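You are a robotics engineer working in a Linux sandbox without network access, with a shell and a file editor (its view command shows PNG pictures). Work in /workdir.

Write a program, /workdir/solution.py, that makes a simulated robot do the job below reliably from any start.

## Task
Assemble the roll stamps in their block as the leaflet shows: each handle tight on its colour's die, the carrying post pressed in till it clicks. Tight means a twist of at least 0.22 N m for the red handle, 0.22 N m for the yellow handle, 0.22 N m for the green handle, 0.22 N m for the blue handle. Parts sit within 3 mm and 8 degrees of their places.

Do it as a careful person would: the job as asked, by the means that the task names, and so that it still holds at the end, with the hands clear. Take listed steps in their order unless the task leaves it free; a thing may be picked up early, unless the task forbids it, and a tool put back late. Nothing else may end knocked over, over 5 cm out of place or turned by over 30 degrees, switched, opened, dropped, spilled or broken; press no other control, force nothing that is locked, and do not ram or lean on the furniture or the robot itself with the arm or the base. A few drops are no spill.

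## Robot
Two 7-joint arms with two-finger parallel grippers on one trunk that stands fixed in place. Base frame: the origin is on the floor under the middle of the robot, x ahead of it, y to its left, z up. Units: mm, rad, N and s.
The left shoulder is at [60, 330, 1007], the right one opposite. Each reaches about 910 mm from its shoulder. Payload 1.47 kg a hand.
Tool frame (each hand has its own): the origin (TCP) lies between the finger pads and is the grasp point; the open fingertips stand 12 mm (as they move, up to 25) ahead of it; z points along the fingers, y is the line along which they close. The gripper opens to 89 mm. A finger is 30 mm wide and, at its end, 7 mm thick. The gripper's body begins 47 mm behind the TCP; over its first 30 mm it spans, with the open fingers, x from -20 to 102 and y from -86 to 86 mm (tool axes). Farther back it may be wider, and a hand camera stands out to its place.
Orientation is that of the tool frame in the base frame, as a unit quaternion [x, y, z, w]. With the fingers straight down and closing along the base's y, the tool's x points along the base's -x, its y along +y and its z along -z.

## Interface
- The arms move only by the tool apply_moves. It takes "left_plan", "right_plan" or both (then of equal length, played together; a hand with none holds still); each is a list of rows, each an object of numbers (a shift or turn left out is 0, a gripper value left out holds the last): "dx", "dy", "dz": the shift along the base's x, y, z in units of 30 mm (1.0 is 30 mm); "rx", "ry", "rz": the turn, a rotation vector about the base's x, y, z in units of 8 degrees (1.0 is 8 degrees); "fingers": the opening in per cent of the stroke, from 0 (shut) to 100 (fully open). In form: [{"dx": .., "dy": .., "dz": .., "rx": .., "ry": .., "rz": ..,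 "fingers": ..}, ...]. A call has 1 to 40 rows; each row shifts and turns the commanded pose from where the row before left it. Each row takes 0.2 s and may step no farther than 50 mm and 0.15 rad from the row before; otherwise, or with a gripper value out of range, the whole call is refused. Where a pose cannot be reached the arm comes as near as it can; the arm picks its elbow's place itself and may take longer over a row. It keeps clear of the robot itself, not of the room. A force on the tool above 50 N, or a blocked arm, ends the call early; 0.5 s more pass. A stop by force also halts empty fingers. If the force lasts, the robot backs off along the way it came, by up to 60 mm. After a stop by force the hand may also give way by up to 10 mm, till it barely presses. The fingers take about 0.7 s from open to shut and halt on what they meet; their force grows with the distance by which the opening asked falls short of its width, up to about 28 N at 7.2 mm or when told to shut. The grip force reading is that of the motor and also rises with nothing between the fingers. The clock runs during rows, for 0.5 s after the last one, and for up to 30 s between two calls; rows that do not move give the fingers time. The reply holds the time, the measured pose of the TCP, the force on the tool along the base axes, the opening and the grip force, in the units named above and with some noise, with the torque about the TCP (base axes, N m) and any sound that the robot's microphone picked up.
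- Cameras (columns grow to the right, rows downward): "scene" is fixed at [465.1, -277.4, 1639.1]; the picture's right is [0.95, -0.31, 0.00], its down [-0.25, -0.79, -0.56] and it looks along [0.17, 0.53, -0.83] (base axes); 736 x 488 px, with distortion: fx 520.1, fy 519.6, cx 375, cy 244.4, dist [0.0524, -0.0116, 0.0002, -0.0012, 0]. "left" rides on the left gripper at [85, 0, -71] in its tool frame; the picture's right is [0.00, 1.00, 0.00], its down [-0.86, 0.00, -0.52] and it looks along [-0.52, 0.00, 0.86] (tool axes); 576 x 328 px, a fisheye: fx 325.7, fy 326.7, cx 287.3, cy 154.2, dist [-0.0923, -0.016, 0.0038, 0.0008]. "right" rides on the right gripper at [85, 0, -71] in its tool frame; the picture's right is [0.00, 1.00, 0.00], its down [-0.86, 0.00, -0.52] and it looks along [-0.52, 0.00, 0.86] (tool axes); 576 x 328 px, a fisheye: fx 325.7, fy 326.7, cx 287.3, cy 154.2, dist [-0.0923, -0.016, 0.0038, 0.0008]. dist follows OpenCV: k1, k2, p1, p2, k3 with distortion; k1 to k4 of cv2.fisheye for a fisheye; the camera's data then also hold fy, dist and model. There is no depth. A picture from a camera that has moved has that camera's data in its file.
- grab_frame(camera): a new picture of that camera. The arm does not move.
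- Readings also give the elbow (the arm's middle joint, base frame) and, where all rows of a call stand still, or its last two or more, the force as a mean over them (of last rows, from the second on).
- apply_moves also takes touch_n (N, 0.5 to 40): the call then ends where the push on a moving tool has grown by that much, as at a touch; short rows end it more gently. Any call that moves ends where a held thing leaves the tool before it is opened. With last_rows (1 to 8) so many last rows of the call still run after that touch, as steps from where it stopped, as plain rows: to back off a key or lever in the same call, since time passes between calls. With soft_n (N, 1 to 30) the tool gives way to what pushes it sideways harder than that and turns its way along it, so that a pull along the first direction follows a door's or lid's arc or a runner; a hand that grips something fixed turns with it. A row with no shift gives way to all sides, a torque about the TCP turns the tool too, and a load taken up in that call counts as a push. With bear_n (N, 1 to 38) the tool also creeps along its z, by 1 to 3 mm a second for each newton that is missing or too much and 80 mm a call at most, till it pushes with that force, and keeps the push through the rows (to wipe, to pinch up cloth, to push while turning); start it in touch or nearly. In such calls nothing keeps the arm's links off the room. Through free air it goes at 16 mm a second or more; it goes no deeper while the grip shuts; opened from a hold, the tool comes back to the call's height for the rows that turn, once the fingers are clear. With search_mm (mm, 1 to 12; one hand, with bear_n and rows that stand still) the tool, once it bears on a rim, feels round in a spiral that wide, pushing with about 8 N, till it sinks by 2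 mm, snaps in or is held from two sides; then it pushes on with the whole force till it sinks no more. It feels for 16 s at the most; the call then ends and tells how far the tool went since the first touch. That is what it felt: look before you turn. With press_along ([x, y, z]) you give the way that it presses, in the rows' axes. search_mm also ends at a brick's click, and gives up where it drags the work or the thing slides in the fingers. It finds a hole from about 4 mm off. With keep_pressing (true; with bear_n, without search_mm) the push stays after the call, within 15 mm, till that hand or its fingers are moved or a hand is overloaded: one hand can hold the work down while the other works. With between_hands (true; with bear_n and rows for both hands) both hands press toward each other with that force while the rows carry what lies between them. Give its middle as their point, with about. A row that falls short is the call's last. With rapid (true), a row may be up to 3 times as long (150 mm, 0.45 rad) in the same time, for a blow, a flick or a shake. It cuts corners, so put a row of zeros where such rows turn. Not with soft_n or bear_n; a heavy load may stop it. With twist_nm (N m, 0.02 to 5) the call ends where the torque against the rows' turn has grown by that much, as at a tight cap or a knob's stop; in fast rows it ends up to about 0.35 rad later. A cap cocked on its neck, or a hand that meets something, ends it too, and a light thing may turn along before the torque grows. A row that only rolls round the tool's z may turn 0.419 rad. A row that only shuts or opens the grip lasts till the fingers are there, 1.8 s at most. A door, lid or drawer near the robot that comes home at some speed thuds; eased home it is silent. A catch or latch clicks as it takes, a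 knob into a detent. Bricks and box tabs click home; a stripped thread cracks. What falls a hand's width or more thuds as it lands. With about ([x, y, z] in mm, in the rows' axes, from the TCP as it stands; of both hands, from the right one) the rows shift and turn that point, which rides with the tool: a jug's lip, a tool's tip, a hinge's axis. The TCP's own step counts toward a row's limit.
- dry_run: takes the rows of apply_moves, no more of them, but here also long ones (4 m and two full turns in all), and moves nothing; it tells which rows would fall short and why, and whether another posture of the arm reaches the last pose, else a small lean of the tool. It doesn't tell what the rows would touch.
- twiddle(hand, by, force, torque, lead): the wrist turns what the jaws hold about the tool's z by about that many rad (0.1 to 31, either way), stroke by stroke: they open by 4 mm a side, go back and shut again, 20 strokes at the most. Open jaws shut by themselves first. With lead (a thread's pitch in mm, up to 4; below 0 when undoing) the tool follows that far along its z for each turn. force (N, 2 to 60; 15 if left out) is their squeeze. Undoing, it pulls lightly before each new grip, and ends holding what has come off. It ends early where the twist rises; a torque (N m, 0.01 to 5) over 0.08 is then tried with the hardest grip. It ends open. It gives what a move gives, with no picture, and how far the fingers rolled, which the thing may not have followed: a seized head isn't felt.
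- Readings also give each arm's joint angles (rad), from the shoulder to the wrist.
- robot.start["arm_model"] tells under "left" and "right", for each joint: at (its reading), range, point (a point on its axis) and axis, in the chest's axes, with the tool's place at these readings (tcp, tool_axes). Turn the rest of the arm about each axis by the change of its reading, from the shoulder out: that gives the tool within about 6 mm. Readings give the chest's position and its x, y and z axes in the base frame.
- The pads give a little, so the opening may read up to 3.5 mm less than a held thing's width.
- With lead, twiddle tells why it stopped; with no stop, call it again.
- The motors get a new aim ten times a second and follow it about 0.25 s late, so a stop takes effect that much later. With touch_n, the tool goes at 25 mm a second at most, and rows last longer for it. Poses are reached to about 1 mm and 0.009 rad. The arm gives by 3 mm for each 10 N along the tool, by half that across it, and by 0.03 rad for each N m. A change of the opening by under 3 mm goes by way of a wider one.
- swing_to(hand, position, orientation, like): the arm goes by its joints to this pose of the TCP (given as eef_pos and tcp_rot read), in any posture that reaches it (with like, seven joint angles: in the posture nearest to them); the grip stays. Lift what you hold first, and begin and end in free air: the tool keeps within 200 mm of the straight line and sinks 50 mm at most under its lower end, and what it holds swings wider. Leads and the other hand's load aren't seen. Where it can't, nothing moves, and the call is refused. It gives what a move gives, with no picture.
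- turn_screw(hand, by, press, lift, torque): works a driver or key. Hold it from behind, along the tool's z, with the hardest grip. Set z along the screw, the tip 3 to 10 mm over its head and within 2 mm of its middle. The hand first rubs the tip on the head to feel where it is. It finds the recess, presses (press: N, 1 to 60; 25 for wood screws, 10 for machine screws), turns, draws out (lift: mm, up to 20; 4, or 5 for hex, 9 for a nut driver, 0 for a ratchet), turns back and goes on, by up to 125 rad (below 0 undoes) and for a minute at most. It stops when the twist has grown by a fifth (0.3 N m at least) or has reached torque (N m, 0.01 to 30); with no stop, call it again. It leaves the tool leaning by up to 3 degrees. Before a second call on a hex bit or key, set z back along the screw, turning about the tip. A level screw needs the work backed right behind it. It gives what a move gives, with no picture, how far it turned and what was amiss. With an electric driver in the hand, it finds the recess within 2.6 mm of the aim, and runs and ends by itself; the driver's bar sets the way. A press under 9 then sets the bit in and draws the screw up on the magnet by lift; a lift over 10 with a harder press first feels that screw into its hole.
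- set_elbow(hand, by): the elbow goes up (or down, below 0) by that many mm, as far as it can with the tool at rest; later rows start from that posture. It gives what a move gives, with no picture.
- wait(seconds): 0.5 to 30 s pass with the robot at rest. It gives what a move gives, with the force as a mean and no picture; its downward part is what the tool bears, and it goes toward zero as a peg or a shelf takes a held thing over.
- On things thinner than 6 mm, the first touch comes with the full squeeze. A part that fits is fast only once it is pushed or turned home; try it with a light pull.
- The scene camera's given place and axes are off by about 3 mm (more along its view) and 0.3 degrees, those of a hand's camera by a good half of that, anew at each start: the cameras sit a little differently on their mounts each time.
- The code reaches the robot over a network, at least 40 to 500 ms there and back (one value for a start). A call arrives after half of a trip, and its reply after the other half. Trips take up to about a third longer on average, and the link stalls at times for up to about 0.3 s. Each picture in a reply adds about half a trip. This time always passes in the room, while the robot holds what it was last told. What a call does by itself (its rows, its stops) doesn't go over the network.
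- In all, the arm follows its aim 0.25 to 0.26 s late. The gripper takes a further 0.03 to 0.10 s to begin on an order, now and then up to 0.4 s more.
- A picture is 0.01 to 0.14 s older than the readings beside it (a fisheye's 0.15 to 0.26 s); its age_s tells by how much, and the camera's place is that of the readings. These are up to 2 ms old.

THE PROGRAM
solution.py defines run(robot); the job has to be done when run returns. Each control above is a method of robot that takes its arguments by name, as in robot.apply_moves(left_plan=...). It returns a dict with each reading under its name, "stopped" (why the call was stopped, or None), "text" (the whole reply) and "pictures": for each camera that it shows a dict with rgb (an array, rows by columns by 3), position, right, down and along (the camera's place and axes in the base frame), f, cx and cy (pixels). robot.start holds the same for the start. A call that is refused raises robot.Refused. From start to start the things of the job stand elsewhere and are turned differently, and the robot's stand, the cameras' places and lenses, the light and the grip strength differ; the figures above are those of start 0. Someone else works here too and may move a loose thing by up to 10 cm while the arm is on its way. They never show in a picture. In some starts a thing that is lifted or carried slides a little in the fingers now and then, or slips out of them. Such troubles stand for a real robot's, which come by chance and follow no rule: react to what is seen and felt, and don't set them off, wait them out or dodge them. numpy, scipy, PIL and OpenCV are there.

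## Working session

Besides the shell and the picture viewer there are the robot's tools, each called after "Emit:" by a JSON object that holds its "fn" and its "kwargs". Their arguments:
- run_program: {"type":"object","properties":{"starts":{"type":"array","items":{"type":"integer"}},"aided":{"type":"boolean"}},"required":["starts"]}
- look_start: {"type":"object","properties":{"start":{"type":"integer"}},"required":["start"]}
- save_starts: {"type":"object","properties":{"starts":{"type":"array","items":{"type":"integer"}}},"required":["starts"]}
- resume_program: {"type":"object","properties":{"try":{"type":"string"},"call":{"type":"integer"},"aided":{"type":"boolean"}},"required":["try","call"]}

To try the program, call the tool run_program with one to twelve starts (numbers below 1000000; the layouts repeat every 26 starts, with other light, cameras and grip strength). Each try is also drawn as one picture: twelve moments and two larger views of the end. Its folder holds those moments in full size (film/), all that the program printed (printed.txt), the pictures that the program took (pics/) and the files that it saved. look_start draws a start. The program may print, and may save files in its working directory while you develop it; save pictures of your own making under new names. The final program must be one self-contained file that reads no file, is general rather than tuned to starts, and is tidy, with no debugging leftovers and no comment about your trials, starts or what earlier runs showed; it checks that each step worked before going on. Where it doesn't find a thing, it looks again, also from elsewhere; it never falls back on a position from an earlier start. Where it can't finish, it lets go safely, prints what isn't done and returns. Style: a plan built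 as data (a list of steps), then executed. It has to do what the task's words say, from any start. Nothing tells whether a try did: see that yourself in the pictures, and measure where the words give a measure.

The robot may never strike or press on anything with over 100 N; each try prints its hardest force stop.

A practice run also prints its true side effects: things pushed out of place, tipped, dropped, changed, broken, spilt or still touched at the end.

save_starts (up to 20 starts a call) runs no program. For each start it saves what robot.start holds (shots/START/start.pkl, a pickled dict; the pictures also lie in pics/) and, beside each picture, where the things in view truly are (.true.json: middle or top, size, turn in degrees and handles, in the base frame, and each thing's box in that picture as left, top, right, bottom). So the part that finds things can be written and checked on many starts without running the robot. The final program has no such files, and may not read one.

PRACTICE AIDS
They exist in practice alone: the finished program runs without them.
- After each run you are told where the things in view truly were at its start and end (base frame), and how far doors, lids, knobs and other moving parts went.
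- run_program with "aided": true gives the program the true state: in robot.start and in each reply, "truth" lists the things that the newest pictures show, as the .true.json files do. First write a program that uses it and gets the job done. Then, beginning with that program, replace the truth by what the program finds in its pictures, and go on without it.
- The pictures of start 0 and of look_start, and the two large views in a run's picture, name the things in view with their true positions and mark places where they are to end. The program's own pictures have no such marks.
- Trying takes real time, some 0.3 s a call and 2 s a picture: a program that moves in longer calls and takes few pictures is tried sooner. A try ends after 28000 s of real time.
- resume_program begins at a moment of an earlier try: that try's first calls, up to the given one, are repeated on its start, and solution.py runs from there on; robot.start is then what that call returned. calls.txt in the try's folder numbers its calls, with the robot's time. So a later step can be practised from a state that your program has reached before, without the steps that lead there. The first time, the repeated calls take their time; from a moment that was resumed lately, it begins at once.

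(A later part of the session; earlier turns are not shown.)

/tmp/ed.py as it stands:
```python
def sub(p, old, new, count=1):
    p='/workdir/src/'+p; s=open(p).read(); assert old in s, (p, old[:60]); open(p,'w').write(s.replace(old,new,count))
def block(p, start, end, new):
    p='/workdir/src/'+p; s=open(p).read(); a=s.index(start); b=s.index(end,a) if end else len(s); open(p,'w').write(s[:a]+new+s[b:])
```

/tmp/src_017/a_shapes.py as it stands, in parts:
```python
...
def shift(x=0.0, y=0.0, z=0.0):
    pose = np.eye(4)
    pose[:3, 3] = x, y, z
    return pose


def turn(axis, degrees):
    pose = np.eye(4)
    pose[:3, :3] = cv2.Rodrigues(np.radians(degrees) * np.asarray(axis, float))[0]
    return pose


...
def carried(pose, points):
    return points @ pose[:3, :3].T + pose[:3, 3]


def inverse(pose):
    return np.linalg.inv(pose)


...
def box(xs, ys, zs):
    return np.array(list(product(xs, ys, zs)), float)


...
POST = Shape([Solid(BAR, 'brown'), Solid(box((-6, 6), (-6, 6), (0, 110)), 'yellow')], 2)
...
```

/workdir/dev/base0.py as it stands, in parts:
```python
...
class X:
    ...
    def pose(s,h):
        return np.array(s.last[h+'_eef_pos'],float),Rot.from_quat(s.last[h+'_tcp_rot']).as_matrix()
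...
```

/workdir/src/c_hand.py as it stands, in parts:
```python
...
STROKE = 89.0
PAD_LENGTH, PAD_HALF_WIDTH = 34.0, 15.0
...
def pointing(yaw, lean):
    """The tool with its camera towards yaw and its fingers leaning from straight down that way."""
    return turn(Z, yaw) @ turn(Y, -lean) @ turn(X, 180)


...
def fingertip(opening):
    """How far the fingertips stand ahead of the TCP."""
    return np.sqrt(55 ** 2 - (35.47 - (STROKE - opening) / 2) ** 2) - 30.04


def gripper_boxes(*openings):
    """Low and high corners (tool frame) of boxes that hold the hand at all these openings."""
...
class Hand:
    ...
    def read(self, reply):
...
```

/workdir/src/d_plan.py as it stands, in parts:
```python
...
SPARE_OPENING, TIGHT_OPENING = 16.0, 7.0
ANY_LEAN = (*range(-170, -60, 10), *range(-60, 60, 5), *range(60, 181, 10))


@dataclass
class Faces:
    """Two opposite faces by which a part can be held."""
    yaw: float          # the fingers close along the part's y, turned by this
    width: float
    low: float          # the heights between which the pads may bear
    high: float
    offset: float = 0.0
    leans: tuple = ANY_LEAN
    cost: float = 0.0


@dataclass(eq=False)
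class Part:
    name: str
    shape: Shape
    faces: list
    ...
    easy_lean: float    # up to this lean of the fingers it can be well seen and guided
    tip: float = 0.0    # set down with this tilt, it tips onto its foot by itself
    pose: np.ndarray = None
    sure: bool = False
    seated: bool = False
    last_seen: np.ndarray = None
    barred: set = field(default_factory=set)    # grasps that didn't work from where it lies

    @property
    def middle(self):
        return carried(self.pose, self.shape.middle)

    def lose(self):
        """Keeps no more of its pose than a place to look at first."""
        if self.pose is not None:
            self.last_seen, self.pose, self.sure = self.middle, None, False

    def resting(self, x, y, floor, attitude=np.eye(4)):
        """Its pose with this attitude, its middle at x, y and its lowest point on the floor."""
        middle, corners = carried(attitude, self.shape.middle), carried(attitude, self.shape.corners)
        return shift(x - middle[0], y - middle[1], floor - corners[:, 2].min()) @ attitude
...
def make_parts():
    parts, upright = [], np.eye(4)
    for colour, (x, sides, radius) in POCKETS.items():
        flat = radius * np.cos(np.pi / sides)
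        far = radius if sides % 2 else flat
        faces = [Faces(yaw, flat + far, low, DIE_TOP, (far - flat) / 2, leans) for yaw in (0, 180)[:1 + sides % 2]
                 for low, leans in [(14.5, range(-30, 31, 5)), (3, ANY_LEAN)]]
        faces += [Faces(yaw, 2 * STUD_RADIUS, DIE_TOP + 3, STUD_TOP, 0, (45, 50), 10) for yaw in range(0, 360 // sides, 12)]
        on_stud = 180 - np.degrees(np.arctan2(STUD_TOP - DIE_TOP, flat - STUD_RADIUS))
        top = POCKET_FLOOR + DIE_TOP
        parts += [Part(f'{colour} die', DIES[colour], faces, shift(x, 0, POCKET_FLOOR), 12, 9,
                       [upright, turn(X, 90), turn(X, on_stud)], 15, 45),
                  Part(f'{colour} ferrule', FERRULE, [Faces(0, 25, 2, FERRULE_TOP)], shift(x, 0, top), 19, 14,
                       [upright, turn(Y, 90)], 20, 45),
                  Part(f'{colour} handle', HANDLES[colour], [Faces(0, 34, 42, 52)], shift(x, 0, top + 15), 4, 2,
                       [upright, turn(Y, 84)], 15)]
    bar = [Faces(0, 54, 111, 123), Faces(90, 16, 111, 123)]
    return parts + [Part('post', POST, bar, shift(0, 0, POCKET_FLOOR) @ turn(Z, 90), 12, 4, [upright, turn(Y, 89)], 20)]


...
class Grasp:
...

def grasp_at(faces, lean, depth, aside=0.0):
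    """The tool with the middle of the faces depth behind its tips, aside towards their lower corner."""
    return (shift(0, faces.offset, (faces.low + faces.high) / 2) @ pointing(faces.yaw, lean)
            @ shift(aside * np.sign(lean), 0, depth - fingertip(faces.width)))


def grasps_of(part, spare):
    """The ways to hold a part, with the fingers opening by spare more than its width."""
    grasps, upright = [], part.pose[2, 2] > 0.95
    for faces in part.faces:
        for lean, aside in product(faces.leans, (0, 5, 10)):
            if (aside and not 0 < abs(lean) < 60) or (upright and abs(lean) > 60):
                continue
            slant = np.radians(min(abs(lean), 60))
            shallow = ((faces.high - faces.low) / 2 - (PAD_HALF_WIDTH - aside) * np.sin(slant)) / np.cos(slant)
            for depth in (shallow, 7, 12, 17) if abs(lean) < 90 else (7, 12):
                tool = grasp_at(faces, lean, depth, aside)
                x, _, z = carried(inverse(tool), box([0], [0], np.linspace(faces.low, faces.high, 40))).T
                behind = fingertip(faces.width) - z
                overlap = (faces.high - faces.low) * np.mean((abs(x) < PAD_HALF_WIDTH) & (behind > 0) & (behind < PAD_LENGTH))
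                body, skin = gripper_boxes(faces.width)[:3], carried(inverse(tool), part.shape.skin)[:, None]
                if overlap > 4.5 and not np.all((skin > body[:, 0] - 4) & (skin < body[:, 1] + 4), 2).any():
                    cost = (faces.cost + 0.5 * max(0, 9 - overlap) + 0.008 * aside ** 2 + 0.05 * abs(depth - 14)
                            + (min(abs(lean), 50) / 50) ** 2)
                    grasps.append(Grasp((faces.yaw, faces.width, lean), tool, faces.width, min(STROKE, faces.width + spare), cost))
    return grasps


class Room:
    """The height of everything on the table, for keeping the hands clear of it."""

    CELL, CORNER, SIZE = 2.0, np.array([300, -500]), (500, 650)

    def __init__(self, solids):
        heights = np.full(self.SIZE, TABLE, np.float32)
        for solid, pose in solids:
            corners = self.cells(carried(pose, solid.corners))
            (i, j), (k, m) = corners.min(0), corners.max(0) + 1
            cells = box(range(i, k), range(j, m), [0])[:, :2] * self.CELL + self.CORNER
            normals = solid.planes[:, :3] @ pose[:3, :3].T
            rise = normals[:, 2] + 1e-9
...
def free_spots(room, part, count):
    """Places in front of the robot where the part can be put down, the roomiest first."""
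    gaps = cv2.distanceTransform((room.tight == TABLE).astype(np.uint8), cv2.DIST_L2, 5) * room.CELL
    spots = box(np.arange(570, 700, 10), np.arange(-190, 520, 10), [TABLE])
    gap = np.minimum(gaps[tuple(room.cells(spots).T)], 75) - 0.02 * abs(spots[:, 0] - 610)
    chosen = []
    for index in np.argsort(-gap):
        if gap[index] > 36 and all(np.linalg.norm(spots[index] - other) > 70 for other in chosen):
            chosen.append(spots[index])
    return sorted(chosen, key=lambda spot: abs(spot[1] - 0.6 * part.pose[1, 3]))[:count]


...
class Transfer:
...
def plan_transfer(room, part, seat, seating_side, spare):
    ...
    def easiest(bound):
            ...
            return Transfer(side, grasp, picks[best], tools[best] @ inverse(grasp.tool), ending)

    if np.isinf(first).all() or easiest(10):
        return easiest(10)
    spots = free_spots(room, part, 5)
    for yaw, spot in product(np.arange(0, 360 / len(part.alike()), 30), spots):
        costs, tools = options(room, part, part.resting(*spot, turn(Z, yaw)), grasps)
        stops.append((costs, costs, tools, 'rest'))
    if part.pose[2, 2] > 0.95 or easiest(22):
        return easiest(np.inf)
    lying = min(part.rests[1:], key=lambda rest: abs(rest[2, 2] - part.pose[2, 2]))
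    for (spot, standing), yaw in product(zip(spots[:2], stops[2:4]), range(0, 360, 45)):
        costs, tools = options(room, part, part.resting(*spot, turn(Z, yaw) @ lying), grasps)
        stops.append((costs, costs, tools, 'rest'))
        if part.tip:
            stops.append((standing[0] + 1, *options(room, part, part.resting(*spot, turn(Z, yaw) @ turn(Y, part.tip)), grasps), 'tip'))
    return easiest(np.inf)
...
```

```bash
cd /workdir && cat dev/debug.py dev/t8.py dev/lay.py dev/t5.py dev/ed.py dev/show.py
```

```text
# ---- practice only: log to files
import pickle as _pk, time as _time, traceback as _tb
_log = open('log.txt', 'w'); _state = dict(n=0, clock=0, pics=0, job=None); _run = run; _Job = Job
def _fmt(w):
    if isinstance(w, np.ndarray) and w.shape == (4, 4):
        return '<%s|%s>' % (' '.join('%.1f' % v for v in w[:3, 3]), ' '.join('%.1f' % v for v in np.degrees(Rotation.from_matrix(w[:3, :3]).as_rotvec())))
    if isinstance(w, (np.ndarray, list, tuple)): return '[' + ' '.join(_fmt(v) for v in w) + ']'
    return '%.2f' % w if isinstance(w, (float, np.floating)) else str(w)
def note(*words):
    _log.write('%d %.0fs p%d ' % (_state['n'], _state['clock'], _state['pics']) + ' '.join(map(_fmt, words)) + '\n'); _log.flush()
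class Job(_Job):
    def __init__(self, robot):
        super().__init__(robot); _state['job'] = self
class _Spy:
    def __init__(s, r): s.r = r; s.start = r.start; s.Refused = r.Refused; s.f = open('calls.pkl', 'wb'); s.last = r.start
    def __getattr__(s, name):
        def call(**kw):
            _state['n'] += 1
            rep = getattr(s.r, name)(**kw); job = _state['job']
            if 'clock' in rep: _state['clock'] = rep['clock']
            rec = {k: v for k, v in rep.items() if k != 'pictures'}
            extra = {}
            if name == 'grab_frame':
                _state['pics'] += 1; pic = dict(list(rep['pictures'].values())[0]); pic['rgb'] = cv2.imencode('.png', np.ascontiguousarray(pic['rgb']))[1]
                h = job.hands.get(kw['camera'])
                extra = dict(pic=pic, block=job.block, leaflet=job.leaflet, parts={n: (p.pose, p.seated) for n, p in job.parts.items()})
                if h: extra.update(tool=h.tool, width=h.width, mount=h.mount, held=h.part and h.part.name, hold=h.hold, aim=h.aim, seeming=h.seeming)
            elif rep.get('heard') or (rep.get('stopped') and 'touch_n' not in kw and 'twist_nm' not in kw) or 'out of reach' in rep['text']:
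                note('   reply', rep.get('heard'), rep.get('stopped'), 'OUT OF REACH' * ('out of reach' in rep['text']))
            _pk.dump((_state['n'], name, kw, rec, extra), s.f); s.f.flush()
            return rep
        return call
def run(robot):
    t0 = _time.process_time()
    try: _run(_Spy(robot))
    except Exception: note('CRASH', _tb.format_exc()); print(_tb.format_exc()[-400:])
    note('END cpu', _time.process_time() - t0)
import sys; sys.argv=[sys.argv[0],'none']+sys.argv[1:]; exec(open('/workdir/dev/t5.py').read())
rng=np.random.default_rng(int(sys.argv[2])); N=int(sys.argv[3]); kinds=sys.argv[4].split(',')
for kind in kinds:
  for k in range(N):
    s=rng.integers(26); job=job_of(s); rest=int(kind[-1]); n='post' if kind.startswith('post') else COLOURS[rng.integers(4)]+' '+kind[:-1]; part=job.parts[n]
    for st in PLAN:
        if st[1:]==(n,): break
        if st[0] in('place_part','start_handle'): p=job.parts[st[1]]; p.pose=job.block@p.seat
    room=job.room(without=part); a,b=part.pose[:3,3],(job.block@part.seat)[:3,3]
    while True:
        c=a+(b-a)*rng.random()+rng.normal(0,35,3); pose=part.resting(c[0],c[1],TABLE,turn(Z,rng.uniform(0,360))@part.rests[rest])
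        cells=room.cells(carried(pose,part.shape.skin))
        if c[0]>530 and c[1]<585 and room.tight[cells[:,0],cells[:,1]].max()==TABLE: break
    part.pose=pose; t0=time.time(); gap=cv2.distanceTransform((room.tight==TABLE).astype(np.uint8),cv2.DIST_L2,5)[cells[:,0],cells[:,1]].min()*2+4
    print(kind,s,n[0],c[:2].round(),'ax%d gap%d'%(heading(pose[:3,2]),gap),'>'.join(route(job,part)[0]),'%.0fs'%(time.time()-t0),flush=True)
exec(open('/workdir/dev/vis.py').read())
def things(s):
    out={}
    for f in glob.glob(f'/workdir/shots/{s}/pics/*.true.json'):
        for t in json.load(open(f))['things']:
            if 'centre' in t: out[(t['name'],tuple(t['centre']))]=t
    return list(out.values())
class R: start=pickle.load(open('/workdir/shots/0/start.pkl','rb'))
def job_of(s,rng=None):
    job=Job(R); T=things(s); fer=[c+' ferrule' for c in COLOURS]
    job.leaflet=pickle.load(open('/workdir/dev/leaflets.pkl','rb'))[s]; job.main=job.hands['left']
    for t in T:
        n=t['name']; x,y,_=t['centre']; pose=shift(x,y,TABLE)@turn(Z,t.get('yaw',0)); k=n.split()
        if 'block' in n: job.block=pose
        elif 'post' in n: job.stand=pose@turn(Z,90); job.parts['post'].pose=raised(job.stand,6)
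        elif n=='ferrule': job.parts[fer.pop(0)].pose=pose
        elif k[-1] in('die','handle'): job.parts[k[0]+' '+k[-1]].pose=pose
        elif 'leaflet' in n or 'sheet' in n: job.leaflet=pose@turn(Z,90)@shift(-60)
    return job
if __name__=='__main__':
    import collections; D=collections.defaultdict(list)
    for s in range(26):
        for t in things(s):
            if not any(w in t['name'] for w in('die','handle','ferrule','post','block')): D[t['name']].append(t['centre']+t.get('size',[0,0,0]))
        j=job_of(s); m=[n for n,p in j.parts.items() if p.pose is None]
        if m or j.block is None: print(s,m,j.block is None)
    for k,v in D.items(): print(k,len(v),np.min(v,0),np.max(v,0))
__name__='x'; exec(open('/workdir/dev/lay.py').read())
def route(job,part):
    out=[]
    for _ in range(6):
        room,seat=job.room(without=part),job.block@part.seat
        t=plan_transfer(room,part,seat,'left',16); tight=''
        if t is None: t=plan_transfer(room,part,seat,'left',7); tight='!'
        if t is None: return out+['NONE'],None
        out.append("%s%s%d%s"%(tight+"s"*int(t.grasp.width<8),t.side[0].upper(),t.grasp.key[2],'' if t.ending=='seat' else t.ending[0]+('%d'%angle(t.place[:3,2],Z) if t.place[2,2]<.99 else '')))
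        part.pose=t.place
        if t.ending=='seat': return out,t
        if t.ending=='tip': part.pose=part.resting(*part.middle[:2],TABLE,turn(Z,17))
    return out+['LOOP'],None
def stroke(job,part):
    faces,opening=part.faces[0],45
    room,pose=job.room(without=part),raised(job.block@part.seat,-2.5)
    tools=[grasp_at(faces,lean,fingertip(faces.width)) for lean in range(0,46,5)]
    strokes=[(tool,*longest_turn(room,'left',raised(pose,-2),tool,[34,opening])) for tool in tools]
    tool,start,length=max(strokes,key=lambda s:min(s[2],200)-angle(s[0][:3,2],-Z)); return '%d/%d'%(angle(tool[:3,2],-Z),length)
if sys.argv[1]=='all':
  for s in map(int,sys.argv[2:]):
    job=job_of(s); row=[]; t0=time.time()
    for step in PLAN:
        if step[0] in('place_part','start_handle'):
            p=job.parts[step[1]]; r,t=route(job,p); p.pose=job.block@p.seat; p.seated=True
            if step[0]=='start_handle' and t: r[-1]+='(%d;%s)'%(longest_turn(job.room(without=p),'left',t.place,t.grasp.tool,[34,46])[1],stroke(job,p))
            row.append('>'.join(r))
    print(s,' '.join(row),'%.0fs'%(time.time()-t0),flush=True)
def sub(p, old, new, count=1):
    p='/workdir/src/'+p; s=open(p).read(); assert old in s, (p, old[:60]); open(p,'w').write(s.replace(old,new,count))
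def block(p, start, end, new):
    p='/workdir/src/'+p; s=open(p).read(); a=s.index(start); b=s.index(end,a) if end else len(s); open(p,'w').write(s[:a]+new+s[b:])
exec(open('/workdir/dev/vis.py').read())
# show.py run p1 p2 ...  : pictures (numbered as in the log) with the believed poses before the picture was used
d=sys.argv[1]; want=[int(a) for a in sys.argv[2:] if a[0]!='-']; zoom=2 if '-z' in sys.argv else 1
pics=[(n,rep,e) for n,name,kw,rep,e in calls(d) if name=='grab_frame']
P={p.name:p for p in make_parts()}; ims=[]
for k in want:
    n,rep,e=pics[k-1]; v=view_of(e)
    items=[(BLOCK,e['block'])] if e['block'] is not None else []
    for name,(pose,seated) in e['parts'].items():
        if name==e.get('held'): items.append((P[name].shape,e['tool']@e['hold']))
        elif pose is not None: items.append((P[name].shape,pose))
    im=draw(v,[] if '-n' in sys.argv else [(s,p) for s,p in items if len(v.outline(s,p)[0])],zoom)
    cv2.putText(im,'p%d'%k,(3,14),0,.5,(255,0,255)); ims.append(im)
    if '-t' in sys.argv:
        print('p%d'%k,e.get('held'),e.get('held') and carried(e['tool']@e['hold'],np.array([0,0,np.ptp(P[e['held']].shape.corners[:,2])/2])).round(1))
        for t in rep.get('truth',[]):
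            if e.get('held') and e['held'].split()[-1] in t['name'] and 'centre' in t and np.linalg.norm(np.array(t['centre'])-e['tool'][:3,3])<70: print('   ',{k:v for k,v in t.items() if k not in('box','size')})
c=2 if zoom==2 or len(ims)<=4 else 3
while len(ims)%c and len(ims)>1: ims.append(ims[0]*0)
cv2.imwrite('/workdir/pics/show.png',np.vstack([np.hstack(ims[i:i+c]) for i in range(0,len(ims),c)])[...,::-1])
```

```bash
cd /workdir && grep -n "post" runs/017_start10/log.txt | cut -c1-220 | head -40
```

```text
5:22 32s p6 assigned post 0.86 <793.2 -46.0 740.0|0.0 0.0 162.7>
257:457 909s p81 STEP place_part post
258:457 909s p81 plan post left [0 54 35] rest <787.7 -44.3 871.1|165.0 -25.1 52.0> <570.0 50.0 740.0|-0.0 -0.0 -60.0>
262:461 916s p81 STEP place_part post
264:485 948s p87 assigned post 0.88 <792.7 -45.2 740.0|0.0 0.0 162.8>
265:491 962s p90 locate post [792.74 -45.19 857.00] left 3 0.81 <792.9 -48.3 740.0|0.0 0.0 162.8>
266:491 962s p90 plan post right [0 54 35] rest <787.4 -46.6 865.1|165.0 -25.0 52.0> <570.0 50.0 740.0|0.0 -0.0 0.0>
267:497 1004s p91 sight post 0.77 <0.0 2.0 0.0|-0.0 -0.0 -0.1>
268:499 1005s p92 sight post 0.74 <-1.3 0.7 0.0|-0.0 -0.0 -0.1>
269:502 1010s p93 sight post 0.69 <0.2 0.5 0.0|-0.0 -0.0 -0.0>
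270:502 1010s p93 picked post 54.10 <-68.1 -1.1 109.2|-171.4 -0.4 -54.4> <-0.8 0.3 -3.4|-0.0 -0.0 0.0>
271:507 1016s p94 hold post 0.82 0.84 10.83 <-10.8 -0.0 0.0|-0.0 5.1 -0.0>
272:510 1022s p94 plan post left [0 54 15] seat <567.4 50.0 866.6|178.5 -0.0 23.5> <764.6 191.4 760.0|-0.0 0.0 -17.4>
273:516 1033s p95 sight post 0.12 <-1.7 -8.8 0.0|0.0 0.0 0.1>
274:517 1034s p95 TROUBLE the post is not where it was seen
275:517 1034s p95 STEP place_part post
277:551 1084s p104 locate post [571.03 151.19 782.87] left 3 0.73 <570.5 34.4 745.1|-77.6 -0.5 -0.6>
278:551 1084s p104 plan post left [90 16 -20] rest <570.3 159.6 777.1|92.1 -92.9 51.4> <570.0 50.0 740.0|0.0 0.0 180.0>
279:553 1116s p105 sight post 0.83 <-0.5 -0.2 1.0|-0.0 0.2 0.0>
280:555 1118s p106 sight post 0.80 <0.4 -0.1 0.3|-0.0 0.0 0.0>
281:558 1122s p107 sight post 0.76 <0.1 0.0 -0.1|0.0 -0.2 -0.0>
282:558 1122s p107 picked post 16.10 <39.2 0.4 123.3|-116.4 -116.6 20.7> <0.0 0.0 -0.0|0.0 -0.0 -0.0>
283:561 1127s p108 hold post 0.79 0.79 1.15 <-0.0 1.1 0.1|0.6 0.0 -0.0>
284:564 1132s p108 plan post left [0 54 15] seat <567.4 50.0 866.6|178.5 -0.0 23.5> <765.2 191.7 760.0|-0.0 0.0 -17.4>
285:566 1136s p109 sight post 0.85 <-0.3 -1.1 0.0|0.0 -0.0 0.2>
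286:570 1139s p110 sight post 0.83 <0.2 0.2 0.0|0.0 -0.0 0.2>
287:573 1144s p111 sight post 0.81 <-0.1 -0.5 0.0|0.0 -0.0 0.0>
288:573 1144s p111 picked post 53.90 <-30.2 -0.5 124.5|-178.3 0.2 -23.4> <0.8 0.0 1.5|0.0 -0.0 -0.0>
289:578 1151s p112 hold post 0.83 0.82 5.93 <-5.8 0.0 1.1|0.0 2.9 -0.0>
291:580 1156s p112 lowered post 1.20 [-0.20 0.10 0.40] <1.0 -0.3 -1.0|-0.3 -0.1 -0.2>
293:583 1158s p113 seated post 0.87 <-0.6 -0.6 0.0|0.0 0.0 0.1>
294:583 1158s p113 STEP press_post post
```

```bash
cd /workdir && cat > /tmp/e1.py <<'EOF'
exec(open('/workdir/dev/ed.py').read())
block('d_plan.py','def grasp_at(','class Room:','''def grasp_at(faces, lean, depth, aside=0.0):
    """The tool with the middle of the faces depth behind its tips, aside towards their lower corner."""
    return (shift(0, faces.offset, faces.middle) @ pointing(faces.yaw, lean)
            @ shift(aside * np.sign(lean), 0, depth - fingertip(faces.width)))


def bites(part, faces, lean):
    """(depth, aside) for grasps at this lean: the usual ones, and those that just clear the table."""
    found = set(product((7, 12, 17), (0, 5, 10) if 0 < abs(lean) < 60 else (0,)))
    limits = [(faces.middle - faces.low, abs(lean))]
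    if not part.upright:
        height = (carried(part.pose, faces.middle * Z) - carried(part.pose, part.shape.corners))[:, 2].max()
        limits += [(height - 2.2, abs(lean) - 90)]
    for (reach, slant), aside in product(limits, (0, 5, 10)):
        if abs(slant) <= 60 and (aside == 0 or 0 < abs(slant) < 60):
            corner = (PAD_HALF_WIDTH - aside) * np.sin(np.radians(abs(slant)))
            found.add((min(17, (reach - corner) / np.cos(np.radians(slant))), aside * np.sign(slant)))
    return sorted(found)


def grasps_of(part, spare):
    """The ways to hold a part, with the fingers opening by spare more than its width."""
    grasps = []
    for faces in part.faces:
        opening, line = min(STROKE, faces.width + spare), box([0], [0], np.linspace(faces.low, faces.high, 40))
        hand = gripper_boxes(faces.width + 6, opening) + np.array([[-2], [2]])
        for lean in (lean for lean in faces.leans if abs(lean) <= 60 or not part.upright):
            for depth, aside in bites(part, faces, lean):
                tool = grasp_at(faces, lean, depth, aside)
                x, _, z = carried(inverse(tool), line).T
                behind = fingertip(faces.width) - z
                held = (abs(x) < PAD_HALF_WIDTH) & (behind > 0) & (behind < PAD_LENGTH)
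                overlap, skin = (faces.high - faces.low) * held.mean(), carried(inverse(tool), part.shape.skin)[:, None]
                if overlap > 4.5 and not np.all((skin > hand[:, 0]) & (skin < hand[:, 1]), 2).any():
                    cost = (faces.cost + 0.5 * max(0, 9 - overlap) + 0.008 * aside ** 2 + 0.05 * abs(depth - 14)
                            + (min(abs(lean), 50) / 50) ** 2)
                    grasps.append(Grasp((faces.yaw, faces.width, lean), tool, faces.width, opening, cost))
    return grasps


''')
sub('d_plan.py','''    cost: float = 0.0

''','''    cost: float = 0.0

    @property
    def middle(self):
        return (self.low + self.high) / 2

''')
sub('d_plan.py','''    def lose(self):''','''    @property
    def upright(self):
        return self.pose[2, 2] > 0.95

    def lose(self):''')
sub('d_plan.py','if part.pose[2, 2] > 0.95 or easiest(22):','if part.upright or easiest(22):')
sub('d_plan.py','''[upright, turn(Y, 90)], 20, 45),''','''[upright, turn(Y, 90)], 20, 55),''')
sub('d_plan.py','''    bar = [Faces(0, 54, 111, 123), Faces(90, 16, 111, 123)]
    return parts + [Part('post', POST, bar,''','''    faces = [Faces(0, 54, 111, 123), Faces(90, 16, 111, 123), Faces(0, 12, 45, 75, 0, SLANTING, 1)]
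    return parts + [Part('post', POST, faces,''')
sub('d_plan.py','''*range(60, 181, 10))
''','''*range(60, 181, 10))
SLANTING = tuple(lean for lean in ANY_LEAN if 35 <= abs(lean) <= 140)
''')
sub('d_plan.py','''        if gap[index] > 36 and all(''','''        if (gap[index] > 36 or not chosen) and all(''')
EOF
python3 /tmp/e1.py && dev/build.sh debug && (python3 dev/t8.py 1 12 post1,ferrule1 > /tmp/a.txt & python3 dev/t8.py 2 8 die1,die2,handle1 > /tmp/b.txt; wait; cat /tmp/a.txt /tmp/b.txt)
```

```text
1565 solution.py
post1 12 p [761.  49.] ax163 gap16 NONE 1s
post1 13 p [877.  47.] ax-99 gap26 NONE 1s
post1 7 p [811. -37.] ax-135 gap30 R-40r>L15 4s
post1 14 p [809. 117.] ax-169 gap30 L-55r>L10 4s
post1 22 p [845.  12.] ax102 gap22 NONE 1s
post1 11 p [800.  -2.] ax-170 gap29 NONE 1s
post1 23 p [708.  -5.] ax-172 gap18 R-60r>L15 5s
post1 3 p [805. -28.] ax102 gap18 NONE 1s
post1 13 p [835.   2.] ax-96 gap18 NONE 1s
post1 19 p [826. -88.] ax172 gap17 R-40r>L15 5s
post1 12 p [812. -33.] ax-174 gap23 R-50r>L10 6s
post1 14 p [826. -52.] ax-139 gap21 R-45r>L15 5s
ferrule1 9 r [560. 301.] ax-105 gap86 L-70t55>L0 11s
ferrule1 7 y [697. 207.] ax56 gap24 !L130r90>L70t55>L10 20s
ferrule1 4 y [637. 279.] ax59 gap51 L70t55>L0 11s
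ferrule1 2 b [640. 192.] ax-160 gap62 L-70t55>L10 9s
ferrule1 9 b [584.  17.] ax103 gap48 L-70t55>L5 12s
ferrule1 3 b [668.  64.] ax7 gap23 L120t55>L20 13s
ferrule1 14 y [667. 234.] ax112 gap6 NONE 1s
ferrule1 24 y [640. 264.] ax-144 gap8 NONE 1s
ferrule1 17 y [625. 302.] ax-97 gap70 L70t55>L5 9s
ferrule1 1 r [551. 144.] ax15 gap25 L70t55>L0 10s
ferrule1 8 b [667.  59.] ax-173 gap44 L-60t55>L20 9s
ferrule1 9 r [651. 311.] ax156 gap53 L-70t55>L0 11s
die1 21 y [599. 332.] ax172 gap24 L-80t45>L0 6s
die1 25 r [735. 407.] ax-35 gap48 L90t45>L0 12s
die1 19 y [623. 440.] ax-129 gap50 L-60t45>L0 5s
die1 22 b [579. 326.] ax-85 gap23 L-30r>L15 5s
die1 0 y [561. 549.] ax70 gap148 L55r>L0 3s
die1 6 y [712. 487.] ax-87 gap110 L-30r>L0 4s
die1 22 r [781. 283.] ax150 gap8 NONE 2s
die1 25 b [685. 378.] ax-103 gap23 L55r>L15 5s
die2 19 r [794. 437.] ax161 gap40 L110t45>L5 14s
die2 14 y [599. 380.] ax173 gap10 L-130r134>L-80t45>L5 11s
die2 21 y [557. 519.] ax-34 gap62 L100t45>L0 4s
die2 14 y [706. 402.] ax134 gap33 L-90t45>L5 5s
die2 5 y [720. 482.] ax-114 gap56 L-90t45>L0 5s
die2 6 y [719. 483.] ax-153 gap95 L-130r134>L-90t45>L0 10s
die2 9 y [701. 420.] ax-68 gap32 L-90t45>L0 4s
die2 23 y [612. 499.] ax18 gap63 L140r134>L100t45>L0 9s
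handle1 8 r [656. 200.] ax7 gap27 L70r>L10 6s
handle1 11 y [657. 109.] ax18 gap18 L70r>L10 6s
handle1 5 g [619.   7.] ax-99 gap54 R-40r>L10 6s
handle1 13 r [817.  26.] ax-132 gap30 !R-40r>L10 6s
handle1 17 y [673. 104.] ax20 gap16 L70r>L10 6s
handle1 3 y [560. -62.] ax148 gap30 R-30r>L10 5s
handle1 20 b [570. -47.] ax-140 gap129 L-20 6s
handle1 12 r [820. 268.] ax-110 gap12 NONE 1s
```

```bash
cd /workdir && for d in runs/01[67]_start*; do echo $d; grep -E "(plan|hold|lowered|sight) post" $d/log.txt | cut -d' ' -f4- | sed -E 's/^plan post (left|right) (\[[^]]*\]) (seat|rest).*/PLAN \1 \2 \3/; s/^sight post ([0-9.]+) <([^ ]+) ([^ ]+) .*/s(\2,\3)/; s/^hold post ([0-9.]+) ([0-9.]+) ([0-9.]+) <[^|]*\|([^ ]+) ([^ ]+) .*/h(\1,\2,p\4 \5)/; s/^lowered post ([0-9.-]+) .*/low \1/' | tr '\n' ' '; echo; done
```

```text
runs/016_start3
plan post right [0 40] False <873.5 -110.2 874.4|169.0 -0.7 61.5> <610.0 40.0 740.0|0.0 0.0 0.0> s(-2.0,2.0) s(-0.0,-0.4) s(0.0,-1.8) h(0.92,0.91,p0.0 -0.2) plan post left [0 10] True <608.3 40.0 866.8|179.3 -0.0 15.7> <717.8 165.5 760.0|0.0 0.0 12.7> s(-0.8,5.1) s(-0.3,-0.2) s(0.0,0.2) h(0.83,0.82,p-0.0 1.6) low 9.60 
runs/016_start4

runs/016_start8
plan post right [0 20] False <775.6 -94.8 872.3|-169.5 -36.0 -29.9> <610.0 -20.0 740.0|0.0 0.0 0.0> s(0.3,0.6) s(-0.1,-0.1) s(0.5,0.5) h(0.39,0.47,p-0.0 -0.4) plan post left [0 10] True <608.3 -20.0 866.8|179.3 -0.0 15.7> <740.0 182.1 760.0|-0.0 0.0 10.1> s(-1.5,-0.2) s(-0.4,-0.0) s(0.3,0.7) h(0.82,0.82,p-0.0 1.9) low 0.80 
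runs/017_start0
PLAN left [0 54 55] rest PLAN left [0 54 55] rest s(-0.4,-0.2) s(0.0,-0.0) s(-0.0,1.1) h(0.82,0.73,p0.0 -18.6) PLAN left [0 54 10] seat s(-1.3,-0.9) s(0.1,0.1) s(-0.5,0.4) h(0.82,0.83,p-0.0 2.3) low 1.00 
runs/017_start1
PLAN right [0 54 25] rest s(1.3,2.7) s(-0.1,-0.5) s(0.3,-2.6) h(0.76,0.81,p0.0 4.5) PLAN left [0 54 10] seat s(-1.6,6.6) s(-0.0,-0.2) s(0.6,0.2) h(0.83,0.83,p-0.0 2.8) low 1.40 
runs/017_start10
PLAN left [0 54 35] rest PLAN right [0 54 35] rest s(0.0,2.0) s(-1.3,0.7) s(0.2,0.5) h(0.82,0.84,p-0.0 5.1) PLAN left [0 54 15] seat s(-1.7,-8.8) PLAN left [90 16 -20] rest s(-0.5,-0.2) s(0.4,-0.1) s(0.1,0.0) h(0.79,0.79,p0.6 0.0) PLAN left [0 54 15] seat s(-0.3,-1.1) s(0.2,0.2) s(-0.1,-0.5) h(0.83,0.82,p0.0 2.9) low 1.20 
runs/017_start13
PLAN right [0 54 60] rest s(-3.5,-1.0) s(0.5,0.1) s(0.4,-1.7) h(0.73,0.81,p-0.0 -9.7) PLAN left [0 54 10] seat s(0.9,1.4) s(0.5,0.0) s(-0.0,-0.5) h(0.80,0.81,p-0.0 2.4) low 11.90 h(0.81,0.82,p-0.0 2.4) h(0.79,0.82,p-0.0 2.4) low 10.80 h(0.81,0.82,p-0.0 2.4) 
runs/017_start16
PLAN right [0 54 20] rest s(-1.0,7.3) s(-0.4,-0.4) s(0.2,1.1) h(0.81,0.82,p-0.0 0.6) PLAN left [0 54 15] seat s(0.5,-1.8) s(-0.1,-0.1) s(-0.2,0.3) h(0.80,0.80,p0.0 -0.3) low 10.00 
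runs/017_start17
PLAN right [0 54 25] rest s(0.4,0.4) s(-0.3,-0.2) s(-0.1,0.4) h(0.82,0.80,p-0.0 1.4) PLAN left [0 54 15] seat s(0.0,-1.0) s(-0.2,-0.2) s(-0.0,-0.1) h(0.81,0.81,p0.0 3.5) low 1.00 
runs/017_start2
PLAN right [0 54 35] rest s(0.2,-0.5) s(0.6,-0.2) s(0.1,0.6) h(0.80,0.78,p0.0 -0.0) PLAN left [0 54 15] seat s(-1.0,-2.2) s(0.1,-0.4) s(0.0,-0.3) h(0.82,0.83,p0.0 4.0) low 1.40 
runs/017_start24
PLAN right [0 54 55] rest s(-1.8,-0.8) s(-0.1,-0.5) s(0.2,-2.2) h(0.80,0.85,p-0.0 -8.1) PLAN left [0 54 10] seat s(-0.2,3.6) s(0.1,0.5) s(-0.1,-0.1) h(0.82,0.83,p0.0 2.2) low 1.40 
runs/017_start25
PLAN right [90 16 50] rest s(-4.0,2.4) s(0.2,0.5) s(-2.5,0.2) h(0.72,0.76,p11.3 -0.2) PLAN left [0 54 10] seat s(2.2,-0.8) s(-0.2,-0.2) s(0.4,-0.0) h(0.86,0.85,p-0.0 0.0) low 1.00 
runs/017_start7
PLAN right [0 54 30] rest s(-0.1,-0.1) s(0.0,1.6) s(-0.1,0.0) h(0.82,0.80,p-0.0 1.1) PLAN left [0 54 15] seat s(-4.6,-3.0) s(0.3,-0.1) s(0.4,-0.3) h(0.83,0.81,p0.0 3.0) low 12.00 h(0.84,0.82,p0.0 3.4) 
```

```bash
cd /workdir && cat dev/rep.py; python3 dev/rep.py runs/017_start10 499 516 | cut -c1-230; python3 dev/show.py runs/017_start10 93 94 95 -t | cut -c1-200
```

```text
exec(open('/workdir/dev/vis.py').read())
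C=calls(sys.argv[1])
for n,name,kw,rep,e in C:
    if int(sys.argv[2])<=n<=int(sys.argv[3]) and name!='grab_frame':
        h=kw.get('hand') or ('left' if 'left_plan' in kw else 'right'); T=tool_of(rep,h); _,sp,b=arm_state(h,T)
        t=rep['text']; i=t.find('out of reach')
        print(n,name[:5],h[0],len(kw.get(h+'_plan',[])),{k:v for k,v in kw.items() if k.endswith(('_n','_mm','_nm'))},T[:3,3].round(1),'yaw%d lean%d sp%.0f b%.2f'%(yaw_of(T),angle(T[:3,2],-Z),sp,b),'w%.0f'%rep[h+'_width'],np.round(rep[h+'_joint angles'],2),rep[h+'_contact_force'],t[max(0,i-60):i+130].replace('\n',' ') if i>=0 else '')
500 apply r 13 {'touch_n': 6} [785.5 -43.3 867.3] yaw-17 lean35 sp39 b0.54 w70 [ 0.48  0.94 -0.04  1.1  -0.6   0.73  1.14] [-0.3, 0.9, -0.2] 
501 apply r 1 {} [785.5 -43.4 868.5] yaw-17 lean35 sp39 b0.54 w54 [ 0.48  0.94 -0.04  1.1  -0.6   0.73  1.14] [-0.6, 0.1, 1.8] 
503 apply r 13 {} [566.   48.3 895.2] yaw0 lean35 sp178 b0.32 w54 [ 0.73  0.38 -0.02  1.91 -0.85  0.52  1.39] [0.0, -0.1, -0.8] 
504 swing r 0 {} [566.2  48.1 895.2] yaw0 lean35 sp178 b0.32 w54 [ 0.73  0.38 -0.02  1.91 -0.85  0.52  1.39] [-0.1, 0.3, -1.1] 
505 apply r 2 {} [562.1  49.6 896. ] yaw0 lean35 sp180 b0.32 w54 [ 0.73  0.38 -0.02  1.92 -0.85  0.52  1.39] [0.4, -0.1, -0.5] 
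506 apply r 3 {} [561.9  50.  880.2] yaw0 lean35 sp181 b0.29 w54 [ 0.74  0.4  -0.03  1.92 -0.88  0.49  1.43] [0.1, 0.1, -0.8] 
508 apply r 8 {'touch_n': 2.5} [562.2  49.9 863.4] yaw0 lean35 sp181 b0.26 w54 [ 0.75  0.44 -0.05  1.92 -0.92  0.46  1.47] [0.5, 1.0, 0.0] 
509 apply r 1 {} [562.4  50.  863.9] yaw0 lean35 sp181 b0.26 w70 [ 0.75  0.44 -0.05  1.92 -0.92  0.47  1.47] [-0.2, -0.6, -0.6] 
510 apply r 4 {} [563.   48.6 909.7] yaw0 lean35 sp178 b0.35 w70 [ 0.72  0.35 -0.01  1.92 -0.82  0.54  1.36] [0.5, 0.0, -0.4] 
511 apply r 20 {} [ 499.3 -428.  1057. ] yaw0 lean0 sp171 b0.98 w70 [ 0.2  -0.11 -0.39  1.89 -0.04  1.35 -0.18] [-0.6, 0.9, 0.6] 
512 swing r 0 {} [ 499.3 -427.8 1056.8] yaw0 lean0 sp172 b0.98 w70 [ 0.2  -0.11 -0.39  1.89 -0.04  1.35 -0.18] [0.1, -0.2, -0.1] 
513 apply r 2 {} [ 500.1 -428.6 1059. ] yaw0 lean0 sp169 b0.98 w70 [ 0.2  -0.11 -0.39  1.88 -0.04  1.35 -0.18] [0.8, 0.8, -0.1] 
514 swing r 0 {} [ 499.7 -429.1 1060.3] yaw0 lean0 sp169 b0.98 w70 [-0.15 -0.1  -0.07  1.88 -0.01  1.36 -0.21] [0.3, -1.0, 0.1] 
515 apply l 15 {} [567.1  50.2 928.2] yaw0 lean15 sp177 b0.68 w70 [ 0.18  0.27  0.39  1.91 -0.34  0.78  0.76] [0.3, -0.2, 0.3] 
p93 None None
p94 post [569.1  50.5 813.7]
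    {'name': 'carrying post', 'centre': [570.0, 49.0, 820.0], 'yaw': -90.0, 'tilt': 2, 'foot_top_z': [758.0, 883.0]}
p95 None None
```

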